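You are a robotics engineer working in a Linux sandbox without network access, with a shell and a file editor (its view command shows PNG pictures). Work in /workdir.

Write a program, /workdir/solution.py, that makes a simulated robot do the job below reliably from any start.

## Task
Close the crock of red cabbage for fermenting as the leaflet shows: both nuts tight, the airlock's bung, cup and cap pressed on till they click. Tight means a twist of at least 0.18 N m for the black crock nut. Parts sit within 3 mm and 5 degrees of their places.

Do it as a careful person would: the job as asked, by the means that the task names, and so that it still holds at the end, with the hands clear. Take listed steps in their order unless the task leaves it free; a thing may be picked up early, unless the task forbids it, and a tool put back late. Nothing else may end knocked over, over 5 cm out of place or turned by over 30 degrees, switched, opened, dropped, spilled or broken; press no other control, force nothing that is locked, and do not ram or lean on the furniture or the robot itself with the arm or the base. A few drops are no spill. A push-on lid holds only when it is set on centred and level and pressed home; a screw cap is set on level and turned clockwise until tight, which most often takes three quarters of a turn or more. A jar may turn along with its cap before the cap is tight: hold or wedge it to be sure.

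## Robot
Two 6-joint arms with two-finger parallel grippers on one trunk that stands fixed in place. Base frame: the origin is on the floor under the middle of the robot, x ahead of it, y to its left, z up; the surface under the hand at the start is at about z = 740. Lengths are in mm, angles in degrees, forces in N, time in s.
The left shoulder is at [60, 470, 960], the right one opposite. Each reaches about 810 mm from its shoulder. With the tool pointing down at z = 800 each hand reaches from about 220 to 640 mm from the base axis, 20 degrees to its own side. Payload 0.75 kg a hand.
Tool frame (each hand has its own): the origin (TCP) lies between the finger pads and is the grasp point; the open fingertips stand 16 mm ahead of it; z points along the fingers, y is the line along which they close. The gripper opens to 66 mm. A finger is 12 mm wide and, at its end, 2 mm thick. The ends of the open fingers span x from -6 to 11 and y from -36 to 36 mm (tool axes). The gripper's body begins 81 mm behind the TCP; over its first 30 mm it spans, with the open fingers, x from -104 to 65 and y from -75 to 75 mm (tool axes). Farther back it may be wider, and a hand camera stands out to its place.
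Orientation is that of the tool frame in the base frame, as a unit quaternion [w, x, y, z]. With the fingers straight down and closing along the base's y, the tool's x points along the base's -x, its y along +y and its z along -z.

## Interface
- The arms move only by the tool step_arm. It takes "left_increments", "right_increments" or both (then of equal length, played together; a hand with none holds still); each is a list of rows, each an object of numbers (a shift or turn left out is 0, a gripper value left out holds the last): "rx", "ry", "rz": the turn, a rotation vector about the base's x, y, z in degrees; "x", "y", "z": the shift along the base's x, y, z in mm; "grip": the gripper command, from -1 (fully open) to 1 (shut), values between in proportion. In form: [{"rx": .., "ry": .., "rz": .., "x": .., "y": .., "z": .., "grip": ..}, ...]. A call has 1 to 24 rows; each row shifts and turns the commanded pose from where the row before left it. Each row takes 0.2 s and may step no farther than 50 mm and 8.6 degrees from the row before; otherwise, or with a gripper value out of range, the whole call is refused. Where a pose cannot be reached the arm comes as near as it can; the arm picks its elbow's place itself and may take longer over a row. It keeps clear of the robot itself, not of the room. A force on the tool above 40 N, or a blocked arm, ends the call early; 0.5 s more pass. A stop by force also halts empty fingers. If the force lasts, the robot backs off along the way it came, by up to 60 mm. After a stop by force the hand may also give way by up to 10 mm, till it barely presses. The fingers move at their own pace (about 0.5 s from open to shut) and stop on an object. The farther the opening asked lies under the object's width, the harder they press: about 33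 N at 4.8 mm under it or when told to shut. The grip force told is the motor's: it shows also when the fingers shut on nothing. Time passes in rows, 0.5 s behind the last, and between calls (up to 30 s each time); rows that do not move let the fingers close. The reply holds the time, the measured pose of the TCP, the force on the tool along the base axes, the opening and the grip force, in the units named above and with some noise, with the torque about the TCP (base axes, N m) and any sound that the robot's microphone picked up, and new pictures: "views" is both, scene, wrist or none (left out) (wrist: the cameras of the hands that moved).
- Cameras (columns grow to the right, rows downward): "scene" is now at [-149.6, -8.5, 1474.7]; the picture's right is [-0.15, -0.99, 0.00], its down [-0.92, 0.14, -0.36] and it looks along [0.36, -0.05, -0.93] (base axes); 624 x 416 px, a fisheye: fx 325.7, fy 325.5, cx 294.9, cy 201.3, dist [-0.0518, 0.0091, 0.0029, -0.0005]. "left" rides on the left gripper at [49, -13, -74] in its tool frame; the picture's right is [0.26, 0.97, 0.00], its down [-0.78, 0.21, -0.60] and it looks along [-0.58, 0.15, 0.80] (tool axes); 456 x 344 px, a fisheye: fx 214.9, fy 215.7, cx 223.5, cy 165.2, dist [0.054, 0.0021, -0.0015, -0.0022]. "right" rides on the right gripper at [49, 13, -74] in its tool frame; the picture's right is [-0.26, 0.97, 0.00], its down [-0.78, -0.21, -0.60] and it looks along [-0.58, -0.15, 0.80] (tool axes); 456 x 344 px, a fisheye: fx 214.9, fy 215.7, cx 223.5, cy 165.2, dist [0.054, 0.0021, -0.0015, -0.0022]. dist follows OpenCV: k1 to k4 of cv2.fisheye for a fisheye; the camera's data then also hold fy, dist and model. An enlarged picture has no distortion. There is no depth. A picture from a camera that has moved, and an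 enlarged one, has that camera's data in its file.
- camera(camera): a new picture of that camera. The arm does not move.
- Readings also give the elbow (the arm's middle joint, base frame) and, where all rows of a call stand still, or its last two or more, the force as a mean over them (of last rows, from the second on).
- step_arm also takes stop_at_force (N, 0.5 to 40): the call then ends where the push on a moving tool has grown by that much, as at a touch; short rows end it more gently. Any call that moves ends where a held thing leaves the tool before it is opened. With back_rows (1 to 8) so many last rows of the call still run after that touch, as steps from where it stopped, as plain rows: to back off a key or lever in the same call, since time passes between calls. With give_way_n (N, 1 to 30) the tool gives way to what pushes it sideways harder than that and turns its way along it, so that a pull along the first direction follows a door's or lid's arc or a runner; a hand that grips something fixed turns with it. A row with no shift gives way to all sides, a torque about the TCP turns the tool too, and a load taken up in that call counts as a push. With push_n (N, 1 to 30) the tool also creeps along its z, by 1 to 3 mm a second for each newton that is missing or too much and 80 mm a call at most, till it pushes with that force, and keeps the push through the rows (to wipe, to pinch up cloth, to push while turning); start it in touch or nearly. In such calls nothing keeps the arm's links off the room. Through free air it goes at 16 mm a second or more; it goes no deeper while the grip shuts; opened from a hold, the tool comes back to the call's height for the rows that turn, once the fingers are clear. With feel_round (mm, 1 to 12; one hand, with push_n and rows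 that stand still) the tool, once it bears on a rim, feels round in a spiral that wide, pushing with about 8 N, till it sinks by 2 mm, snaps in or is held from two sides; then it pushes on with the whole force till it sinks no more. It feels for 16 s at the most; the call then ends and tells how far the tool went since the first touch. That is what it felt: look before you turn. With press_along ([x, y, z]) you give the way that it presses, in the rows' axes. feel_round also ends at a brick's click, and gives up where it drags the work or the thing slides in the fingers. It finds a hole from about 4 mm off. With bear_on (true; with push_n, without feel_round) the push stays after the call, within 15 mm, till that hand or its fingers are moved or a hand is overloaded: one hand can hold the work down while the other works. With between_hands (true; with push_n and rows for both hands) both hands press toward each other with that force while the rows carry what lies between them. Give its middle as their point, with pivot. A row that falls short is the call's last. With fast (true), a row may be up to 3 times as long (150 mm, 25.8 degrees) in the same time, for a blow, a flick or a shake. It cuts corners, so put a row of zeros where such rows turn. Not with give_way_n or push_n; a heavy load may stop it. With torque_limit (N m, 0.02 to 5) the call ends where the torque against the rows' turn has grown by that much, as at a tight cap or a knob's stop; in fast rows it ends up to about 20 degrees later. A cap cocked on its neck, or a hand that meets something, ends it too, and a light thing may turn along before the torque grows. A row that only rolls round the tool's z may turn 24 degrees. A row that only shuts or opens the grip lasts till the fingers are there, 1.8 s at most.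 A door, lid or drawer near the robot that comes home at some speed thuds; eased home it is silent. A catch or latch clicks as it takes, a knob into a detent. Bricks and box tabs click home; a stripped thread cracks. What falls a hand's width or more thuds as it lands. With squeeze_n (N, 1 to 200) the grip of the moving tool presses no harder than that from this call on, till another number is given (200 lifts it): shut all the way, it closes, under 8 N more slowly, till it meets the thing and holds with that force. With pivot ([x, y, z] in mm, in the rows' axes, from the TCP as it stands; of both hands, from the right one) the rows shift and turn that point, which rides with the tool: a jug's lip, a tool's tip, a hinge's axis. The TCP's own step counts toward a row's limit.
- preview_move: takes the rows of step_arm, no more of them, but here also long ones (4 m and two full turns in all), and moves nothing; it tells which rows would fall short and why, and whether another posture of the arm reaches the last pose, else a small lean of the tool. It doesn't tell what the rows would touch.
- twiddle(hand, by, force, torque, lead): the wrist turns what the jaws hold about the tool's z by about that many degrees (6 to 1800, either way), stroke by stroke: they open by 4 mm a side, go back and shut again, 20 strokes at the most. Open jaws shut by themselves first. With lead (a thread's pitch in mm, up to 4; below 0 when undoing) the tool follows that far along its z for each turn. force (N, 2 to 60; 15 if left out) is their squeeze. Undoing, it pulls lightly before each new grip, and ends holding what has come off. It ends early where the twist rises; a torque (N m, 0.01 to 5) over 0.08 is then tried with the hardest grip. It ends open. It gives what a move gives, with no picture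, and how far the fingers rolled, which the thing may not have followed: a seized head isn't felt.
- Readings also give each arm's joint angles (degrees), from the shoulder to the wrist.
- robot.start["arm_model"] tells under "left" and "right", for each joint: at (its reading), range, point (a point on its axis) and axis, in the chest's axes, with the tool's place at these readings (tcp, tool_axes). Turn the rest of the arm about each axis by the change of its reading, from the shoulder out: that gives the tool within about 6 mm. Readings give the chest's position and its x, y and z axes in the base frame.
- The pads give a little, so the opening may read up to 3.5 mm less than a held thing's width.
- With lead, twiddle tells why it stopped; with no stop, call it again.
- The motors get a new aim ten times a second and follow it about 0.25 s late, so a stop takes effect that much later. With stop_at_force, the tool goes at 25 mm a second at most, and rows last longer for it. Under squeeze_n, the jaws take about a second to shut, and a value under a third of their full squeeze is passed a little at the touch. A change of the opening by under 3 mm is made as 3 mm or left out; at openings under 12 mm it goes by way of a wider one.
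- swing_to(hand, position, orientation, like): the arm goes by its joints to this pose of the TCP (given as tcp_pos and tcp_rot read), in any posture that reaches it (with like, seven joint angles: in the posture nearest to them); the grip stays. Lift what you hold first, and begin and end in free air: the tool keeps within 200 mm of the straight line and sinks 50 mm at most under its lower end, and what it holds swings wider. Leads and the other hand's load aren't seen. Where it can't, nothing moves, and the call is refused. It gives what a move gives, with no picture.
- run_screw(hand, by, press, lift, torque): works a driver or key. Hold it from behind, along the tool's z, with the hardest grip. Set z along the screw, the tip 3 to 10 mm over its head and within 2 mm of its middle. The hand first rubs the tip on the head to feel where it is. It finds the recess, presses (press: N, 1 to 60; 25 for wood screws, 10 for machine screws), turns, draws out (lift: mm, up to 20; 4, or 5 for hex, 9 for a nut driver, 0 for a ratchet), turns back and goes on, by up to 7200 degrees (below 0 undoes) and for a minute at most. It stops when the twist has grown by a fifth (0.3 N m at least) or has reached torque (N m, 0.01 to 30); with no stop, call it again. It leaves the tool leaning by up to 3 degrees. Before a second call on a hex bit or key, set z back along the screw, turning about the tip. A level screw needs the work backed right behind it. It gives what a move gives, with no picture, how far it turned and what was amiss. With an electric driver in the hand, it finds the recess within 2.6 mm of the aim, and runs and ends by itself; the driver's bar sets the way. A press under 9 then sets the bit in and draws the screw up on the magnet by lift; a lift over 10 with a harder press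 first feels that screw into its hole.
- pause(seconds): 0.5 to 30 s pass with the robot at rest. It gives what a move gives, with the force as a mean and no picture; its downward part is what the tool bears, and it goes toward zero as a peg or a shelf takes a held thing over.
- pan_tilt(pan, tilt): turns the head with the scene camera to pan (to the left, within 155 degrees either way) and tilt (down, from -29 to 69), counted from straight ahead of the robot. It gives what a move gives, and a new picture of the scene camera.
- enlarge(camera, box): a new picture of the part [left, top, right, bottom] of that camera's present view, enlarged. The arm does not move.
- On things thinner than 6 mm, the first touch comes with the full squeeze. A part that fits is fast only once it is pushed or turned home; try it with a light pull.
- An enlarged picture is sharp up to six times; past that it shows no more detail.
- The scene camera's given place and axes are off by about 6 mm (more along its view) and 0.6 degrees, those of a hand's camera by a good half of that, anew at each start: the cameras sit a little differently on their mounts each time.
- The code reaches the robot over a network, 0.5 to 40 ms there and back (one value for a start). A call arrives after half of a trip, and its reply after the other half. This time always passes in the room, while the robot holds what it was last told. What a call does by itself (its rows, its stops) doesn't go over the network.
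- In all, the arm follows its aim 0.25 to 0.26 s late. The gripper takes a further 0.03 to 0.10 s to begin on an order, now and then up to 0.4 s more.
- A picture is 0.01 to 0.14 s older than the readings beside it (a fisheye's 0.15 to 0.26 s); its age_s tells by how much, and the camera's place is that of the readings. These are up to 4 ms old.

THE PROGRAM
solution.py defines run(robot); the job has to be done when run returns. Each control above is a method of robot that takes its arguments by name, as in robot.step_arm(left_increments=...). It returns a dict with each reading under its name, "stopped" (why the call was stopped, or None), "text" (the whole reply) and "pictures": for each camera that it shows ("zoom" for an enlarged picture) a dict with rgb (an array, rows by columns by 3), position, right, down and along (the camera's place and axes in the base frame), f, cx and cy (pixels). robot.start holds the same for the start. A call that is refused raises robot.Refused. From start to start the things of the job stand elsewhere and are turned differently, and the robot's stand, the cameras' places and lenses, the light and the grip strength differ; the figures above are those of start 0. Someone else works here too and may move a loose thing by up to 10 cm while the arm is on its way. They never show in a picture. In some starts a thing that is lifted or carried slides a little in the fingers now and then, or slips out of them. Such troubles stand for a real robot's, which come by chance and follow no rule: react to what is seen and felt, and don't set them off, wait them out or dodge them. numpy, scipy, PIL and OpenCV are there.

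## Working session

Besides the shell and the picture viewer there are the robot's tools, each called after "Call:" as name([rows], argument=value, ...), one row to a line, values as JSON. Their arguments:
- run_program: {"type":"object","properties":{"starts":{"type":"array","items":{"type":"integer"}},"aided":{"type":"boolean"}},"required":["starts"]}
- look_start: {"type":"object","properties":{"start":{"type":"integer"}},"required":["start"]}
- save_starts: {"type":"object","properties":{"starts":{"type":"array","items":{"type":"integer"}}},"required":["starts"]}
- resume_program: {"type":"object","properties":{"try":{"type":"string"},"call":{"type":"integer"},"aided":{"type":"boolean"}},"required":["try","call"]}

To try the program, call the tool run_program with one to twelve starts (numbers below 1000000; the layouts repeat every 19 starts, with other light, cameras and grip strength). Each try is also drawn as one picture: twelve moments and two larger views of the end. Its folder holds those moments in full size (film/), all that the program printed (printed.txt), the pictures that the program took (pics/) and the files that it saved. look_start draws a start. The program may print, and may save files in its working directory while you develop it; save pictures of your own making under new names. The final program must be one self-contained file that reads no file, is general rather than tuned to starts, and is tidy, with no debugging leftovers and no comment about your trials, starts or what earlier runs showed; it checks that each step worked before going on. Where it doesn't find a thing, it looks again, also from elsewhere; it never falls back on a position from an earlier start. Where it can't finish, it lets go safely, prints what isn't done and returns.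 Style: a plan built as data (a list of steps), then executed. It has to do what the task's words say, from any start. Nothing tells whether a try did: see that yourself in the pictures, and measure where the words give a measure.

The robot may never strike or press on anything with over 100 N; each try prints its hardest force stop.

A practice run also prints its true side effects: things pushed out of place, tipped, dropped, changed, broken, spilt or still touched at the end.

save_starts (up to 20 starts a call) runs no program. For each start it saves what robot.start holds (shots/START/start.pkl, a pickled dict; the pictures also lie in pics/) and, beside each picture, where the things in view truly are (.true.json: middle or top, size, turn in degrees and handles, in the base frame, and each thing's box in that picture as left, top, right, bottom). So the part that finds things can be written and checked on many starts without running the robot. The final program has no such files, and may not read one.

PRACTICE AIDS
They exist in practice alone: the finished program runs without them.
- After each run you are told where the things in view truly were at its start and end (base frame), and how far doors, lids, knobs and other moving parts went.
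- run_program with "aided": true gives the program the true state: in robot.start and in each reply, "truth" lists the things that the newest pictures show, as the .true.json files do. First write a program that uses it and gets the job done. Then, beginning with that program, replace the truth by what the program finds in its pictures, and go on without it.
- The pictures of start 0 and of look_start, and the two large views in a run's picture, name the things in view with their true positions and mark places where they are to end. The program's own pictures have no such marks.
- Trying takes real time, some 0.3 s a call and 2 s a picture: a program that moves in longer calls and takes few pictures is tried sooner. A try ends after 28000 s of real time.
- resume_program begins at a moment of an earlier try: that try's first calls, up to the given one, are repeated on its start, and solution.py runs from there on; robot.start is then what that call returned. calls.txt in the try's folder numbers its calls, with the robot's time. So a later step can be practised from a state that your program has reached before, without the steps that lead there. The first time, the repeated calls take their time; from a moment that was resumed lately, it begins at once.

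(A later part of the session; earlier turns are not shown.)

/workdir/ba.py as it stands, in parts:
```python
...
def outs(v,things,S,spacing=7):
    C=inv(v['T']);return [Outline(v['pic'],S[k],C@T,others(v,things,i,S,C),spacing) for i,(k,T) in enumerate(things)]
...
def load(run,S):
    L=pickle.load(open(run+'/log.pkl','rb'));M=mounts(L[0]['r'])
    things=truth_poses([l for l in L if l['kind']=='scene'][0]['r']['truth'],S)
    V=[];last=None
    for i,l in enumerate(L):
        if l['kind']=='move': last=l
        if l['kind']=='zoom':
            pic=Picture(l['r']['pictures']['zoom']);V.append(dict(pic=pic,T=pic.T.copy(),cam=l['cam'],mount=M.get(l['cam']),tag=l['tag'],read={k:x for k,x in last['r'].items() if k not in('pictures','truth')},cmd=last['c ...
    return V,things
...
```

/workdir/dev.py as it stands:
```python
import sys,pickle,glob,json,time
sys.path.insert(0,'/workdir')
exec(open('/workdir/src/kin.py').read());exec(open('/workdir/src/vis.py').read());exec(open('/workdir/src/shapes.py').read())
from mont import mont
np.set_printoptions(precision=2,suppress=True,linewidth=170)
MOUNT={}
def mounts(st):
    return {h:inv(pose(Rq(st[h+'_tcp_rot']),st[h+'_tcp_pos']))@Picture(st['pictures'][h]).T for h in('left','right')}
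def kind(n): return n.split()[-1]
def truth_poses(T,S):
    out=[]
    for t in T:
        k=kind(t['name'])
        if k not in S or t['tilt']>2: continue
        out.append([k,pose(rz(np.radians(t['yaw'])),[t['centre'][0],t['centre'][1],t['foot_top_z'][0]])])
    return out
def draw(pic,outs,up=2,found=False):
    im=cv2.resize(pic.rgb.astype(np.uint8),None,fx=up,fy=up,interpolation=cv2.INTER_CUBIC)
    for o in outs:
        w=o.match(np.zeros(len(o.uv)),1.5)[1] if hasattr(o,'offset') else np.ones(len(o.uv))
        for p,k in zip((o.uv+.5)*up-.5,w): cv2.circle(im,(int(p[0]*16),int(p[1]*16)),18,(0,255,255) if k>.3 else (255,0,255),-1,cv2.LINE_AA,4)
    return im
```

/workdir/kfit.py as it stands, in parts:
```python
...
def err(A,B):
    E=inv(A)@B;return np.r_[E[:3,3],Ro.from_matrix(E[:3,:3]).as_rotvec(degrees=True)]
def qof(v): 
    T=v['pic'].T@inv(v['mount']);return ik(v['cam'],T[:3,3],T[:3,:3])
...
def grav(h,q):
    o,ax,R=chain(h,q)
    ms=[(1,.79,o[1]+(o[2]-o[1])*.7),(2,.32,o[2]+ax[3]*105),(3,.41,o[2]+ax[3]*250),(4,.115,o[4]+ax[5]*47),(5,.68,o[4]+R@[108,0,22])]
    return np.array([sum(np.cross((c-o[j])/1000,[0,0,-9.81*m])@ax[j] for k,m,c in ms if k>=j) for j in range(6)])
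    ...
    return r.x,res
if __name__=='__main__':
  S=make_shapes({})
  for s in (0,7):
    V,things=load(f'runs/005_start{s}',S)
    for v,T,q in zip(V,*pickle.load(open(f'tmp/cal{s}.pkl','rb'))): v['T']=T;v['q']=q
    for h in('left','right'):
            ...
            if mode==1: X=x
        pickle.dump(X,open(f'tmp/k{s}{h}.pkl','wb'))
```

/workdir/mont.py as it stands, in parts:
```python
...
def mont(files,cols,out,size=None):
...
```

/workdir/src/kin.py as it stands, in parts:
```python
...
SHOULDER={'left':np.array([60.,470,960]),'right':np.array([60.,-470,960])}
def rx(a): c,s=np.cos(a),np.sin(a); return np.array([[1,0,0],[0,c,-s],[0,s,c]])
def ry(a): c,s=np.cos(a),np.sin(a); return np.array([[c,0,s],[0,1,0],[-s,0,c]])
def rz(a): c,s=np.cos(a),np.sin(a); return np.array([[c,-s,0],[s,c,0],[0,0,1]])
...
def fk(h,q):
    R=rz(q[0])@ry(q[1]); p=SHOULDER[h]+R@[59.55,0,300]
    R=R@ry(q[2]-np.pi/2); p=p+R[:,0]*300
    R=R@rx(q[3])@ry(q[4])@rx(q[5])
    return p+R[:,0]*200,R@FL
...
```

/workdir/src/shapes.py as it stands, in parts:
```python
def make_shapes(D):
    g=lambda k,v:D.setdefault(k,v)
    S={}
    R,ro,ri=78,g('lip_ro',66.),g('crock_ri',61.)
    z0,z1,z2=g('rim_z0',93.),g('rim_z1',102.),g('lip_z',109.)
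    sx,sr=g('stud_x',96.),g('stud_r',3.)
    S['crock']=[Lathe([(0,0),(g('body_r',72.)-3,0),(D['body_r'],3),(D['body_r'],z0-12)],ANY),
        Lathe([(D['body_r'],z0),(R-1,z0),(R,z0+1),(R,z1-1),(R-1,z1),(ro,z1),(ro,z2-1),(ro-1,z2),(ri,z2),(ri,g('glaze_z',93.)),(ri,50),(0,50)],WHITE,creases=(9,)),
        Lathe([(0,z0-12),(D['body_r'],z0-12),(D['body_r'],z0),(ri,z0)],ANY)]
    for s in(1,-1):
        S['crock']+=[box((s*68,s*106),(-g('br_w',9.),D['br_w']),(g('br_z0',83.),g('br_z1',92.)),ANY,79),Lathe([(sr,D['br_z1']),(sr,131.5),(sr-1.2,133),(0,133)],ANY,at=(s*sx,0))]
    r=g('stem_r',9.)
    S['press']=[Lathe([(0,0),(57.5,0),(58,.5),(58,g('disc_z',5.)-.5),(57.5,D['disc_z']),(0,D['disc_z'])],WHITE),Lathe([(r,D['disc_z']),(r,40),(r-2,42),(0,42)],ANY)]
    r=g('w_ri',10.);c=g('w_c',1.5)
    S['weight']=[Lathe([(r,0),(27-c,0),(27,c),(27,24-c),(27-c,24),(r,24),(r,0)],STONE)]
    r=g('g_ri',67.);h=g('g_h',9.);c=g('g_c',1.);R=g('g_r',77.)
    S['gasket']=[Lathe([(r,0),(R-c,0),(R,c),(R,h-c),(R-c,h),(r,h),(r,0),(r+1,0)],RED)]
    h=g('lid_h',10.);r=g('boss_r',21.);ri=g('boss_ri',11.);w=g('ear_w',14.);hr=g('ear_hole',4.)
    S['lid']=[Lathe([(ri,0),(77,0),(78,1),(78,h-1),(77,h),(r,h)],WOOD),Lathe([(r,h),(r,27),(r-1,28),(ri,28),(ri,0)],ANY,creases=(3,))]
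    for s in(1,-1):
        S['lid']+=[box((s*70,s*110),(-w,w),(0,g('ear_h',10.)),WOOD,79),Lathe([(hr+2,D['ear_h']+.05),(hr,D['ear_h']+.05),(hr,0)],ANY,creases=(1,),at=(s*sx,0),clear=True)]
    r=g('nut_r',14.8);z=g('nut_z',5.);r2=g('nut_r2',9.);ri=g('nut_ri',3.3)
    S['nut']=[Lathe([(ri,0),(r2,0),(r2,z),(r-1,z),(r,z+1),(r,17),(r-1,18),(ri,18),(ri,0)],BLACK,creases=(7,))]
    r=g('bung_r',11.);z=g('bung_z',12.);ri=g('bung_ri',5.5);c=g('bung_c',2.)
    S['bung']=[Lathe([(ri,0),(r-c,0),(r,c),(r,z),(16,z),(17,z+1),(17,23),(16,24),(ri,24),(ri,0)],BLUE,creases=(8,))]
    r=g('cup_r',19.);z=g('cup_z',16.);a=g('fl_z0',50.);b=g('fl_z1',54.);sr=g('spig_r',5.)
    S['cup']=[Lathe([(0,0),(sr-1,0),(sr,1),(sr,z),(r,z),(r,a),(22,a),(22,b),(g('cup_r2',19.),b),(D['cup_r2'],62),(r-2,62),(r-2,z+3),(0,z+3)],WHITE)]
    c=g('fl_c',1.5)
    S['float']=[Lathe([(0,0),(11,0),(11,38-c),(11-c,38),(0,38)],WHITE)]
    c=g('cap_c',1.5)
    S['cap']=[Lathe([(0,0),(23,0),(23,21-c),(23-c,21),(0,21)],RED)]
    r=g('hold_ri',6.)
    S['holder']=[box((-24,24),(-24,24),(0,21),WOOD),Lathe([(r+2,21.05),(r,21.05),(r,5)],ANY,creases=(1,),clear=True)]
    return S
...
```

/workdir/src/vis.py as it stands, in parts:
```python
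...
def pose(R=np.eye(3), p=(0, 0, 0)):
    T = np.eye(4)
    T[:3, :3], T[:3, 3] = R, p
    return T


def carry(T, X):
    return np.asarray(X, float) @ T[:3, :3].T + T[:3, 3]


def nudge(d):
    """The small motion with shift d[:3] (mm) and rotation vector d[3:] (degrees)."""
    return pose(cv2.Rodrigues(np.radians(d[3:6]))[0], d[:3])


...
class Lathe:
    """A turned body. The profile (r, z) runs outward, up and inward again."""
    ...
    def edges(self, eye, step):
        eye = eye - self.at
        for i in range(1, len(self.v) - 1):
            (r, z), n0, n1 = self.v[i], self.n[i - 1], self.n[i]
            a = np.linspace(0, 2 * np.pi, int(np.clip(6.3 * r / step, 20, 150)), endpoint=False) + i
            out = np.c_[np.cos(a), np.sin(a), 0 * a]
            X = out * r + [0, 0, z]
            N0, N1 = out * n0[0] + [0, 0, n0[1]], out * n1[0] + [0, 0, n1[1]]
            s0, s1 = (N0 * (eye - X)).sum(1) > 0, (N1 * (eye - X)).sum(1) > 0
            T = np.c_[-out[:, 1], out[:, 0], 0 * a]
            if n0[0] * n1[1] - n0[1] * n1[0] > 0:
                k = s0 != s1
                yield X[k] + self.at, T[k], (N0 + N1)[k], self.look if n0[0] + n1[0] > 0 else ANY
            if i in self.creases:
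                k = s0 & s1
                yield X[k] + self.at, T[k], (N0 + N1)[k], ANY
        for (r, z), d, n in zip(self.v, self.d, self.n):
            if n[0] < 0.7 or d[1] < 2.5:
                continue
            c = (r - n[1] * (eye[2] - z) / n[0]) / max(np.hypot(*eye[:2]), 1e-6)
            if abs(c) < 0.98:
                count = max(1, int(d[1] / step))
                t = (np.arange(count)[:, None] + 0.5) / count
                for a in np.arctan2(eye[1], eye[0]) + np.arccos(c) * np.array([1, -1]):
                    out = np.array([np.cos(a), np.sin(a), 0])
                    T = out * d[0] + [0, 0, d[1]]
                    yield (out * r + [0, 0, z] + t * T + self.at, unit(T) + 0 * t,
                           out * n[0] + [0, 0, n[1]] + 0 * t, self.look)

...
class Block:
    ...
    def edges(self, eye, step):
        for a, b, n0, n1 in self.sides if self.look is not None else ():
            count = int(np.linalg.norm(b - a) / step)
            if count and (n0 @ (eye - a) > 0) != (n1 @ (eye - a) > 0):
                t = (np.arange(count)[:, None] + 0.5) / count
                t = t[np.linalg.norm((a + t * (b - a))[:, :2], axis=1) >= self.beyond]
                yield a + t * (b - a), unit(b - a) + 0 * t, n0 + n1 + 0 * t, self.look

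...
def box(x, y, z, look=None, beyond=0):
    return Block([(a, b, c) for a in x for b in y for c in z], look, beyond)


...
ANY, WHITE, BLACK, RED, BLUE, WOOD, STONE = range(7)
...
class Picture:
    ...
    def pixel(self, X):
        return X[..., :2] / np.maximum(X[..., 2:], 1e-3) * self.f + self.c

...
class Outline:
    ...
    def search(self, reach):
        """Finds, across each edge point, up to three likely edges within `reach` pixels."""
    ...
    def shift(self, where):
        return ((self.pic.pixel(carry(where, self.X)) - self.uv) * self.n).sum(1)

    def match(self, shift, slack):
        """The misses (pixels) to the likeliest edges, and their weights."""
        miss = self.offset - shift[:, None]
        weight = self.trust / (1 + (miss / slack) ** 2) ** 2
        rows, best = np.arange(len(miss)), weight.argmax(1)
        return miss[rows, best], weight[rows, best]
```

```bash
cd /workdir; cat > gba.py <<'EOF'
from kfit import *
import os
def chain(h,q):
    R=rz(q[0]);o=[SHOULDER[h]]*2;ax=[R[:,2],R[:,1]]
    R=R@ry(q[1]);p=SHOULDER[h]+R@[59.55,0,300];o.append(p);ax.append(R[:,1])
    R=R@ry(q[2]-np.pi/2);p=p+R[:,0]*300;o+=[p]*3;ax.append(R[:,0])
    R=R@rx(q[3]);ax.append(R[:,1]);R=R@ry(q[4]);ax.append(R[:,0]);R=R@rx(q[5])
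    return np.array(o),np.array(ax),R
def camT(v,P):
    if v['cam']=='scene': return v['pic'].T@nudge(P['scene'])@nudge(v['slack'])
    x=P[v['cam']];p,R=fk(v['cam'],v['qq']+np.radians(x[:6]+x[12:18]*v['g']))
    return pose(R,p)@v['mount']@nudge(x[6:12])@nudge(v['slack'])
def setup():
    S=make_shapes({});ST={}
    for s in (0,7):
        V,things=load(f'runs/005_start{s}',S);V+=load(f'runs/006_start{s}',S)[0]
        P={'scene':np.zeros(6)}
        for h in('left','right'): P[h]=pickle.load(open(f'tmp/k{s}{h}.pkl','rb'))[:18]
        for v in V:
            v['slack']=np.zeros(6)
            if v['cam']!='scene': v['qq']=qof(v);v['g']=grav(v['cam'],v['qq'])
        T=pickle.load(open(f'tmp/cal{s}.pkl','rb'))[0][0];P['scene']=err(V[0]['pic'].T,T)
        ST[s]=dict(V=V,things=things,P=P,T0=[T.copy() for k,T in things])
    return ST
def iterate(ST,D,reach,slack,dims=True):
    S=make_shapes(D);names=list(D);idx={};n=len(names)
    SD={}
    for k in names:
        S2=make_shapes({**D,k:D[k]+.02})
        for o in S:
            if any(a.v.shape!=b.v.shape or not np.allclose(a.v,b.v,atol=1e-9) or not np.allclose(getattr(a,'at',0),getattr(b,'at',0),atol=1e-9) for a,b in zip(S[o],S2[o])): SD.setdefault(o,[]).append((k,S2[o]))
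    for s,st in ST.items():
        for k,x in st['P'].items(): idx[s,k]=np.arange(n,n+len(x));n+=len(x)
        for i in range(len(st['things'])): idx[s,i]=np.arange(n,n+6);n+=6
        for j in range(len(st['V'])): idx[s,'v',j]=np.arange(n,n+6);n+=6
    H=np.zeros((n,n));b=np.zeros(n)
    def prior(ix,val,sd): H[ix,ix]+=1/np.array(sd,float)**2;b[ix]-=val/np.array(sd,float)**2
    prior(np.arange(len(names)),0,[.5 if dims else 1e-3]*len(names));stat={}
    for s,st in ST.items():
        P=st['P'];prior(idx[s,'scene'],P['scene'],[5,5,8,.6,.6,.6])
        for h in('left','right'): prior(idx[s,h],P[h],np.r_[[4]*6,3,3,6,[.3]*3,[.5]*3,1,1,1])
        for i,(k,T) in enumerate(st['things']): prior(idx[s,i],err(st['T0'][i],T),[.3,.3,.05 if k!='cup' else 1,.02 if k!='cup' else 1,.02 if k!='cup' else 1,.3])
        for j,v in enumerate(st['V']):
            prior(idx[s,'v',j],v['slack'],[.01]*6 if v['cam']=='scene' else [.5,.5,.5,.15,.15,.15])
            v['T']=camT(v,P);C=inv(v['T']);x=P[v['cam']];dC=[]
            for e in np.eye(len(x)): dC.append(inv(camT(v,{v['cam']:x+e*1e-3})))
            A=np.array([err(np.eye(4),c@v['T'])/1e-3 for c in dC]).T
            O=outs(v,st['things'],S,9);tot=[]
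            for i,(o,(k,T)) in enumerate(zip(O,st['things'])):
                if len(o.X)<8: continue
                o.search(reach);m,w=o.match(np.zeros(len(o.X)),slack);tot.append(w>.4)
                stat.setdefault(k,[]).append(np.c_[m,w])
                w=w/(.6**2+(.12*o.scale)**2)
                J=np.stack([o.shift(nudge(e*.01)@C@T)/.01 for e in np.eye(6)],1)
                Jo=np.stack([o.shift(C@T@nudge(e*.01))/.01 for e in np.eye(6)],1)
                cols=[J@A,-J,Jo];ix=[idx[s,v['cam']],idx[s,'v',j],idx[s,i]]
                eye=inv(C@T)[:3,3];step=max(9*np.linalg.norm(eye)/v['pic'].f,.8)
                for name,sh in SD.get(k,[]) if dims else []:
                    X2=np.concatenate([e[0] for body in sh for e in body.edges(eye,step)])
                    d,jj=cKDTree(X2).query(o.X);dd=((v['pic'].pixel(carry(C@T,X2[jj]))-o.uv)*o.n).sum(1)/.02
                    cols.append(np.where(d<.05,dd,0)[:,None]);ix.append([names.index(name)])
                J=np.hstack(cols);ix=np.concatenate(ix);H[np.ix_(ix,ix)]+=(J.T*w)@J;b[ix]+=(J.T*w)@m
            v['q']=np.concatenate(tot).mean() if tot else 0
    d=np.linalg.solve(H,b)
    for i,k in enumerate(names): D[k]+=d[i]
    for s,st in ST.items():
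        for k in st['P']: st['P'][k]=st['P'][k]+d[idx[s,k]]
        for i,t in enumerate(st['things']): t[1]=t[1]@nudge(d[idx[s,i]])
        for j,v in enumerate(st['V']): v['slack']=v['slack']+d[idx[s,'v',j]];v['T']=camT(v,st['P'])
    print({k:round(float((np.concatenate(x)[:,1]>.4).mean()),2) for k,x in stat.items()})
def save(ST,D): pickle.dump((D,{s:(st['P'],st['things'],[v['slack'] for v in st['V']]) for s,st in ST.items()}),open('tmp/gba.pkl','wb'))
def restore():
    ST=setup();D,X=pickle.load(open('tmp/gba.pkl','rb'))
    for s,st in ST.items():
        st['P'],st['things'],sl=X[s]
        for v,x in zip(st['V'],sl): v['slack']=x;v['T']=camT(v,st['P'])
    return ST,D
def report(ST,D):
    print({k:round(float(v),2) for k,v in D.items()})
    for s,st in ST.items():
        print(st['P']['scene'])
        for h in('left','right'): print(st['P'][h].reshape(3,6),np.std([v['slack'] for v in st['V'] if v['cam']==h],0))
if __name__=='__main__':
    ST=setup();D={};make_shapes(D)
    for r,sl,dm in ((10,5,0),(10,4,0),(10,4,1),(10,4,1),(8,3,1),(8,3,1),(6,2,1),(6,2,1),(5,1.5,1)): iterate(ST,D,r,sl,dm)
    save(ST,D);report(ST,D)
EOF
export OMP_NUM_THREADS=1; time python3 gba.py
```

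```text
{'crock': 0.8, 'press': 0.77, 'weight': 0.76, 'gasket': 0.87, 'lid': 0.79, 'float': 0.84, 'nut': 0.89, 'bung': 0.88, 'cap': 0.79, 'cup': 0.73}
{'crock': 0.78, 'press': 0.8, 'weight': 0.78, 'gasket': 0.91, 'lid': 0.82, 'float': 0.87, 'nut': 0.89, 'bung': 0.89, 'cap': 0.9, 'cup': 0.72}
{'crock': 0.79, 'press': 0.81, 'weight': 0.79, 'gasket': 0.94, 'lid': 0.83, 'float': 0.88, 'nut': 0.9, 'bung': 0.9, 'cap': 0.93, 'cup': 0.73}
{'crock': 0.82, 'press': 0.82, 'weight': 0.81, 'gasket': 0.96, 'lid': 0.84, 'float': 0.89, 'nut': 0.91, 'bung': 0.91, 'cap': 0.93, 'cup': 0.75}
{'crock': 0.79, 'press': 0.8, 'weight': 0.78, 'gasket': 0.94, 'lid': 0.82, 'float': 0.89, 'nut': 0.88, 'bung': 0.89, 'cap': 0.93, 'cup': 0.71}
{'crock': 0.79, 'press': 0.8, 'weight': 0.78, 'gasket': 0.95, 'lid': 0.83, 'float': 0.89, 'nut': 0.88, 'bung': 0.9, 'cap': 0.92, 'cup': 0.71}
{'crock': 0.72, 'press': 0.77, 'weight': 0.73, 'gasket': 0.9, 'lid': 0.8, 'float': 0.88, 'nut': 0.84, 'bung': 0.86, 'cap': 0.92, 'cup': 0.64}
{'crock': 0.72, 'press': 0.77, 'weight': 0.73, 'gasket': 0.9, 'lid': 0.8, 'float': 0.87, 'nut': 0.84, 'bung': 0.86, 'cap': 0.92, 'cup': 0.65}
{'crock': 0.67, 'press': 0.75, 'weight': 0.66, 'gasket': 0.87, 'lid': 0.78, 'float': 0.86, 'nut': 0.81, 'bung': 0.83, 'cap': 0.9, 'cup': 0.61}
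{'lip_ro': 64.73, 'crock_ri': 61.26, 'rim_z0': 93.04, 'rim_z1': 102.33, 'lip_z': 108.46, 'stud_x': 95.28, 'stud_r': 2.94, 'body_r': 71.97, 'glaze_z': 90.58, 'br_w': 8.83, 'br_z0': 87.72, 'br_z1': 88.37, 'stem_r': 8.86, 'disc_z': 4.97, 'w_ri': 10.69, 'w_c': 1.88, 'g_ri': 67.04, 'g_h': 8.68, 'g_c': 0.43, 'g_r': 76.85, 'lid_h': 10.52, 'boss_r': 22.84, 'boss_ri': 12.19, 'ear_w': 13.95, 'ear_hole': 3.89, 'ear_h': 9.82, 'nut_r': 14.68, 'nut_z': 5.92, 'nut_r2': 9.55, 'nut_ri': 2.97, 'bung_r': 10.42, 'bung_z': 12.46, 'bung_ri': 5.28, 'bung_c': 0.42, 'cup_r': 18.88, 'cup_z': 21.76, 'fl_z0': 51.89, 'fl_z1': 54.52, 'spig_r': -0.44, 'cup_r2': 18.91, 'fl_c': 2.62, 'cap_c': 2.1, 'hold_ri': 6.0}
[-6.02  1.98  2.33  0.36 -0.21 -0.23]
[[ 1.05 -0.65 -0.47 -3.02 -0.62 -3.74]
 [ 2.    4.54 -1.37 -0.34 -0.16 -0.17]
 [-0.    0.01  0.34  0.37 -0.19 -0.65]] [0.55 0.76 0.92 0.16 0.12 0.19]
[[-0.05  0.08 -0.27 -0.19  0.53 -0.71]
 [-2.21  2.29 -0.6  -0.19  0.12  0.11]
 [ 0.    0.01 -0.01 -0.09 -0.1  -0.3 ]] [0.3  0.42 0.43 0.1  0.08 0.14]
[-2.57 -2.35 -7.93  0.26  0.4  -0.02]
[[ 0.49 -0.57 -0.46 -1.16  0.05 -1.93]
 [-0.09 -0.85 -3.84  0.02 -0.3  -0.24]
 [-0.    0.02  0.23  0.42 -0.07 -0.27]] [0.54 0.57 0.7  0.13 0.15 0.15]
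[[-0.26 -0.25 -0.37  0.78  0.43 -2.34]
 [-2.69  0.84  7.03  0.07  0.19  0.15]
 [-0.    0.02  0.07  0.22  0.02 -0.3 ]] [0.34 0.39 0.38 0.08 0.09 0.1 ]
real	1m42.354s
user	1m41.393s
sys	0m0.868s
```

```bash
cd /workdir; cat > t2.py <<'EOF'
from gba import *
ST,D=restore();S=make_shapes(D)
st=ST[7];V=[v for v in st['V'] if '006' in v['run']]
ims=[]
for i in eval(sys.argv[1]):
    v=V[i];O=[o for o in outs(v,st['things'],S) if len(o.X)];[o.search(5) for o in O]
    ims.append(draw(v['pic'],O,4/3)[::-1,::-1])
mont(ims,3,'tmp/a.png')
EOF
python3 t2.py "(20,21,22,30,17,41,14,5,27)"
```

```text
(no output)
```

View /workdir/tmp/a.png

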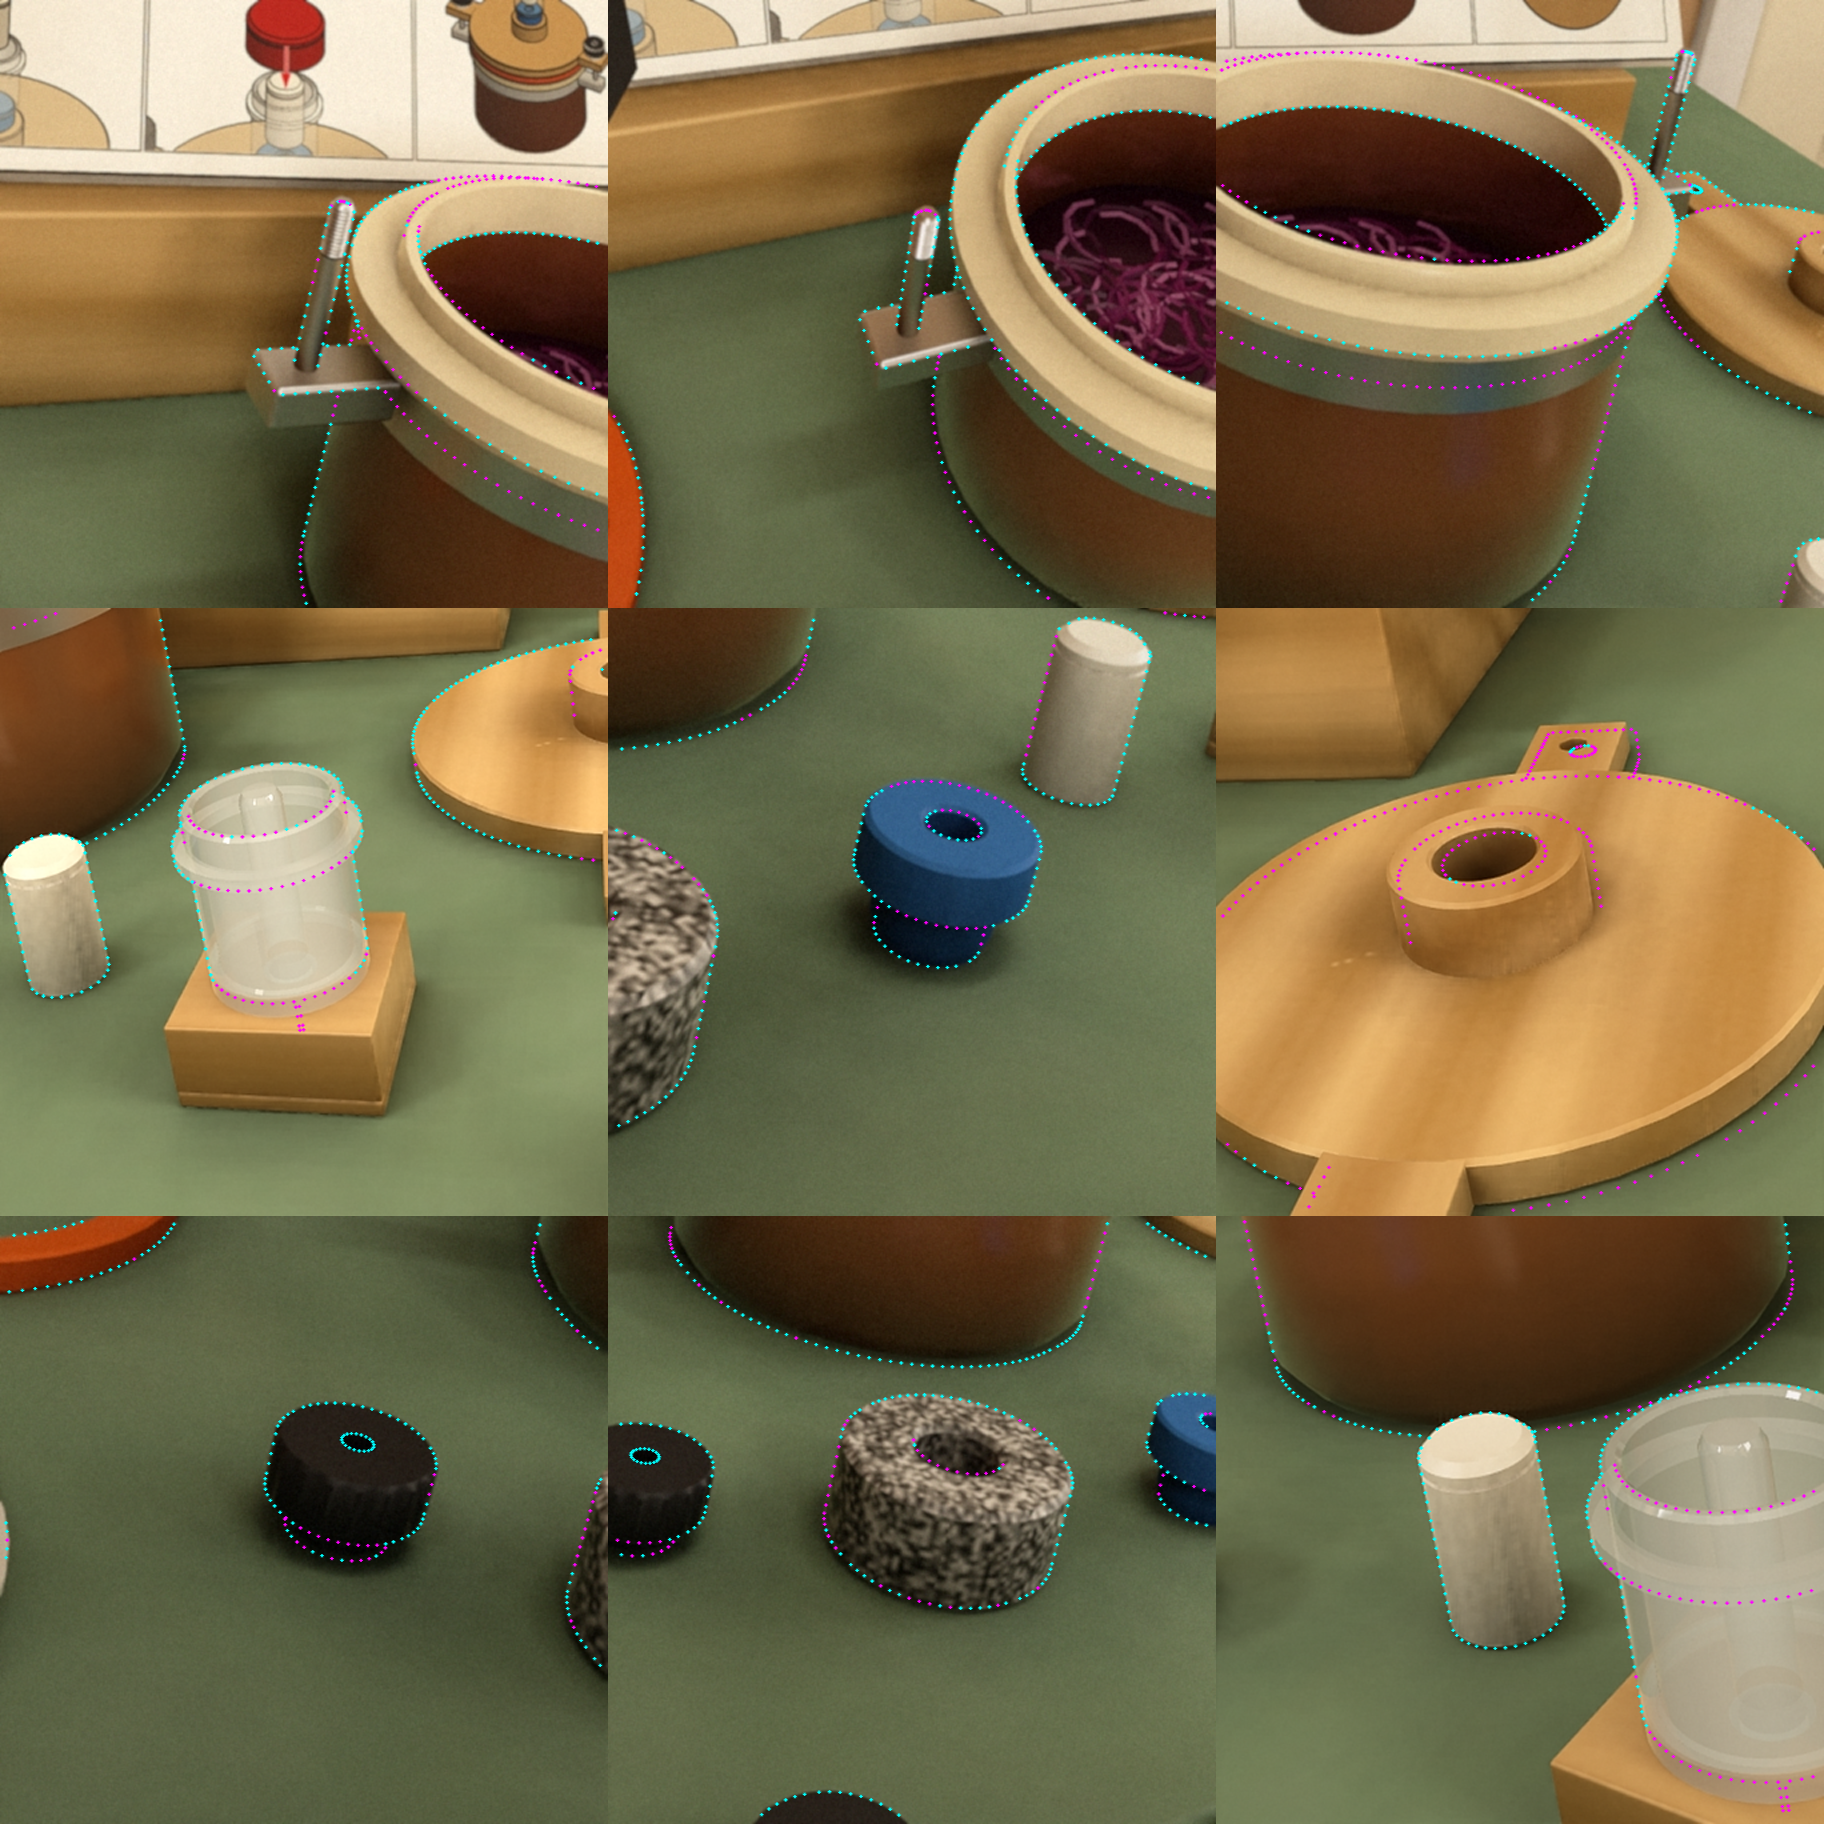

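```bash
cd /workdir; python3 - <<'EOF'
s=open('src/vis.py').read()
s=s.replace("""        eye = eye - self.at
        for i in range(1, len(self.v) - 1):""","""        if self.look is None:
            return
        eye = eye - self.at
        for i in range(1, len(self.v) - 1):""")
open('src/vis.py','w').write(s)
s=open('src/shapes.py').read()
a=s.index("    R,ro,ri=78");b=s.index("    r=g('stem_r'")
s=s[:a]+'''    R,ro,ri=g('rim_r',78.),g('lip_ro',66.),g('crock_ri',61.)
    z0,z1,z2=g('rim_z0',92.),g('rim_z1',102.),g('lip_z',108.)
    sx,sr=g('stud_x',95.),g('stud_r',3.)
    c,c2,c3=g('rim_c',1.5),g('lip_c',1.5),g('lip_ci',1.5)
    S['crock']=[Lathe([(0,0),(70,0),(73,3),(73,z0)],None),
        Lathe([(72,z0),(R-c,z0),(R,z0+c),(R,z1-c),(R-c,z1),(ro,z1),(ro,z2-c2),(ro-c2,z2),(ri+c3,z2),(ri,z2-c3),(ri,g('glaze_z',91.)),(ri,50),(0,50)],WHITE,creases=(10,))]
    for s in(1,-1):
        S['crock']+=[box((s*68,s*g('br_x',106.)),(-g('br_w',9.),D['br_w']),(g('br_z0',78.),g('br_z1',88.)),ANY,79),Lathe([(sr,D['br_z1']),(sr,g('stud_z',133.)-1.5),(sr-1.2,D['stud_z']),(0,D['stud_z'])],ANY,at=(s*sx,0))]
'''+s[b:]
s=s.replace("g('boss_r',21.)","g('boss_r',23.)").replace("g('boss_ri',11.)","g('boss_ri',12.)").replace("(r,27),(r-1,28)","(r,28-g('boss_c',1.5)),(r-D['boss_c'],28)").replace("(77,0),(78,1),(78,h-1),(77,h)","(78-g('lid_c',1.),0),(78,D['lid_c']),(78,h-D['lid_c']),(78-D['lid_c'],h)").replace("(s*70,s*110)","(s*70,s*g('ear_x',110.))")
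s=s.replace("g('fl_z0',50.)","g('fl_z0',52.)").replace("g('fl_z1',54.)","g('fl_z1',55.)").replace("g('cup_z',16.)","16").replace("g('spig_r',5.)","5")
s=s.replace("(16,z),(17,z+1),(17,23),(16,24)","(17-g('bung_c2',1.),z),(17,z+D['bung_c2']),(17,24-D['bung_c2']),(17-D['bung_c2'],24)")
open('src/shapes.py','w').write(s)
s=open('ba.py').read()
s=s.replace("""    V=[];last=None""","""    if not any(k=='holder' for k,T in things): things+=[t for t in truth_poses(L[0]['r']['truth'],S) if t[0]=='holder'] or [['holder',pose(rz(-np.pi/2),[383,-134,740])]]
    V=[];last=None""")
open('ba.py','w').write(s)
s=open('gba.py').read()
s=s.replace("((10,5,0),(10,4,0),(10,4,1),(10,4,1),(8,3,1),(8,3,1),(6,2,1),(6,2,1),(5,1.5,1))","((14,8,0),(14,8,0),(14,6,0),(10,4,1),(10,4,1),(8,3,1),(8,3,1),(6,2,1),(6,2,1),(5,1.5,1),(5,1.5,1),(5,1.5,1))").replace("[.5,.5,.5,.15,.15,.15]","[1,1,1,.25,.25,.25]")
open('gba.py','w').write(s)
EOF
export OMP_NUM_THREADS=1; time python3 gba.py | tail -16;  python3 t2.py "(20,21,22,30,3,41)"
```

```text
{'crock': 0.84, 'press': 0.75, 'weight': 0.67, 'gasket': 0.87, 'lid': 0.8, 'float': 0.87, 'nut': 0.81, 'bung': 0.85, 'cap': 0.9, 'holder': 0.82, 'cup': 0.62}
{'rim_r': 78.19, 'lip_ro': 64.67, 'crock_ri': 61.13, 'rim_z0': 92.14, 'rim_z1': 100.76, 'lip_z': 106.15, 'stud_x': 95.37, 'stud_r': 2.96, 'rim_c': 0.37, 'lip_c': -1.98, 'lip_ci': -0.21, 'glaze_z': 89.83, 'br_x': 105.96, 'br_w': 8.52, 'br_z0': 76.68, 'br_z1': 87.41, 'stud_z': 132.7, 'stem_r': 8.86, 'disc_z': 5.04, 'w_ri': 10.71, 'w_c': 1.83, 'g_ri': 67.06, 'g_h': 8.64, 'g_c': 0.47, 'g_r': 76.93, 'lid_h': 11.05, 'boss_r': 22.85, 'boss_ri': 12.2, 'ear_w': 13.93, 'ear_hole': 3.89, 'lid_c': 1.44, 'boss_c': 0.75, 'ear_x': 110.06, 'ear_h': 10.01, 'nut_r': 14.7, 'nut_z': 5.91, 'nut_r2': 8.83, 'nut_ri': 2.96, 'bung_r':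 10.43, 'bung_z': 13.19, 'bung_ri': 5.3, 'bung_c': 0.47, 'bung_c2': 0.32, 'cup_r': 18.93, 'fl_z0': 52.74, 'fl_z1': 54.73, 'cup_r2': 18.98, 'fl_c': 2.57, 'cap_c': 2.03, 'hold_ri': 5.85}
[-7.15  1.91  1.37  0.36 -0.15 -0.24]
[[ 1.14 -0.59 -0.42 -3.06 -0.54 -3.61]
 [ 2.27  4.47 -1.73 -0.26 -0.18 -0.18]
 [ 0.    0.02  0.29  0.27 -0.24 -0.31]] [0.94 0.89 0.95 0.16 0.13 0.13]
[[-0.06  0.07  0.05 -0.18  0.56 -0.71]
 [-2.26  2.06 -1.   -0.21  0.14  0.12]
 [-0.    0.01 -0.11 -0.13 -0.08 -0.13]] [0.46 0.76 0.56 0.12 0.09 0.13]
[-3.45 -2.78 -9.35  0.23  0.45 -0.01]
[[ 0.58 -0.47 -0.64 -1.24  0.03 -1.81]
 [ 0.17 -0.38 -4.64  0.05 -0.34 -0.26]
 [-0.    0.01  0.28  0.39 -0.11 -0.16]] [0.8  0.87 0.9  0.16 0.17 0.16]
[[-0.31 -0.14 -0.36  0.83  0.48 -2.34]
 [-2.78  0.94  6.34  0.12  0.19  0.15]
 [ 0.    0.02  0.04  0.14 -0.05 -0.1 ]] [0.54 0.6  0.55 0.12 0.1  0.12]
real	2m32.764s
user	2m31.465s
sys	0m0.947s
```

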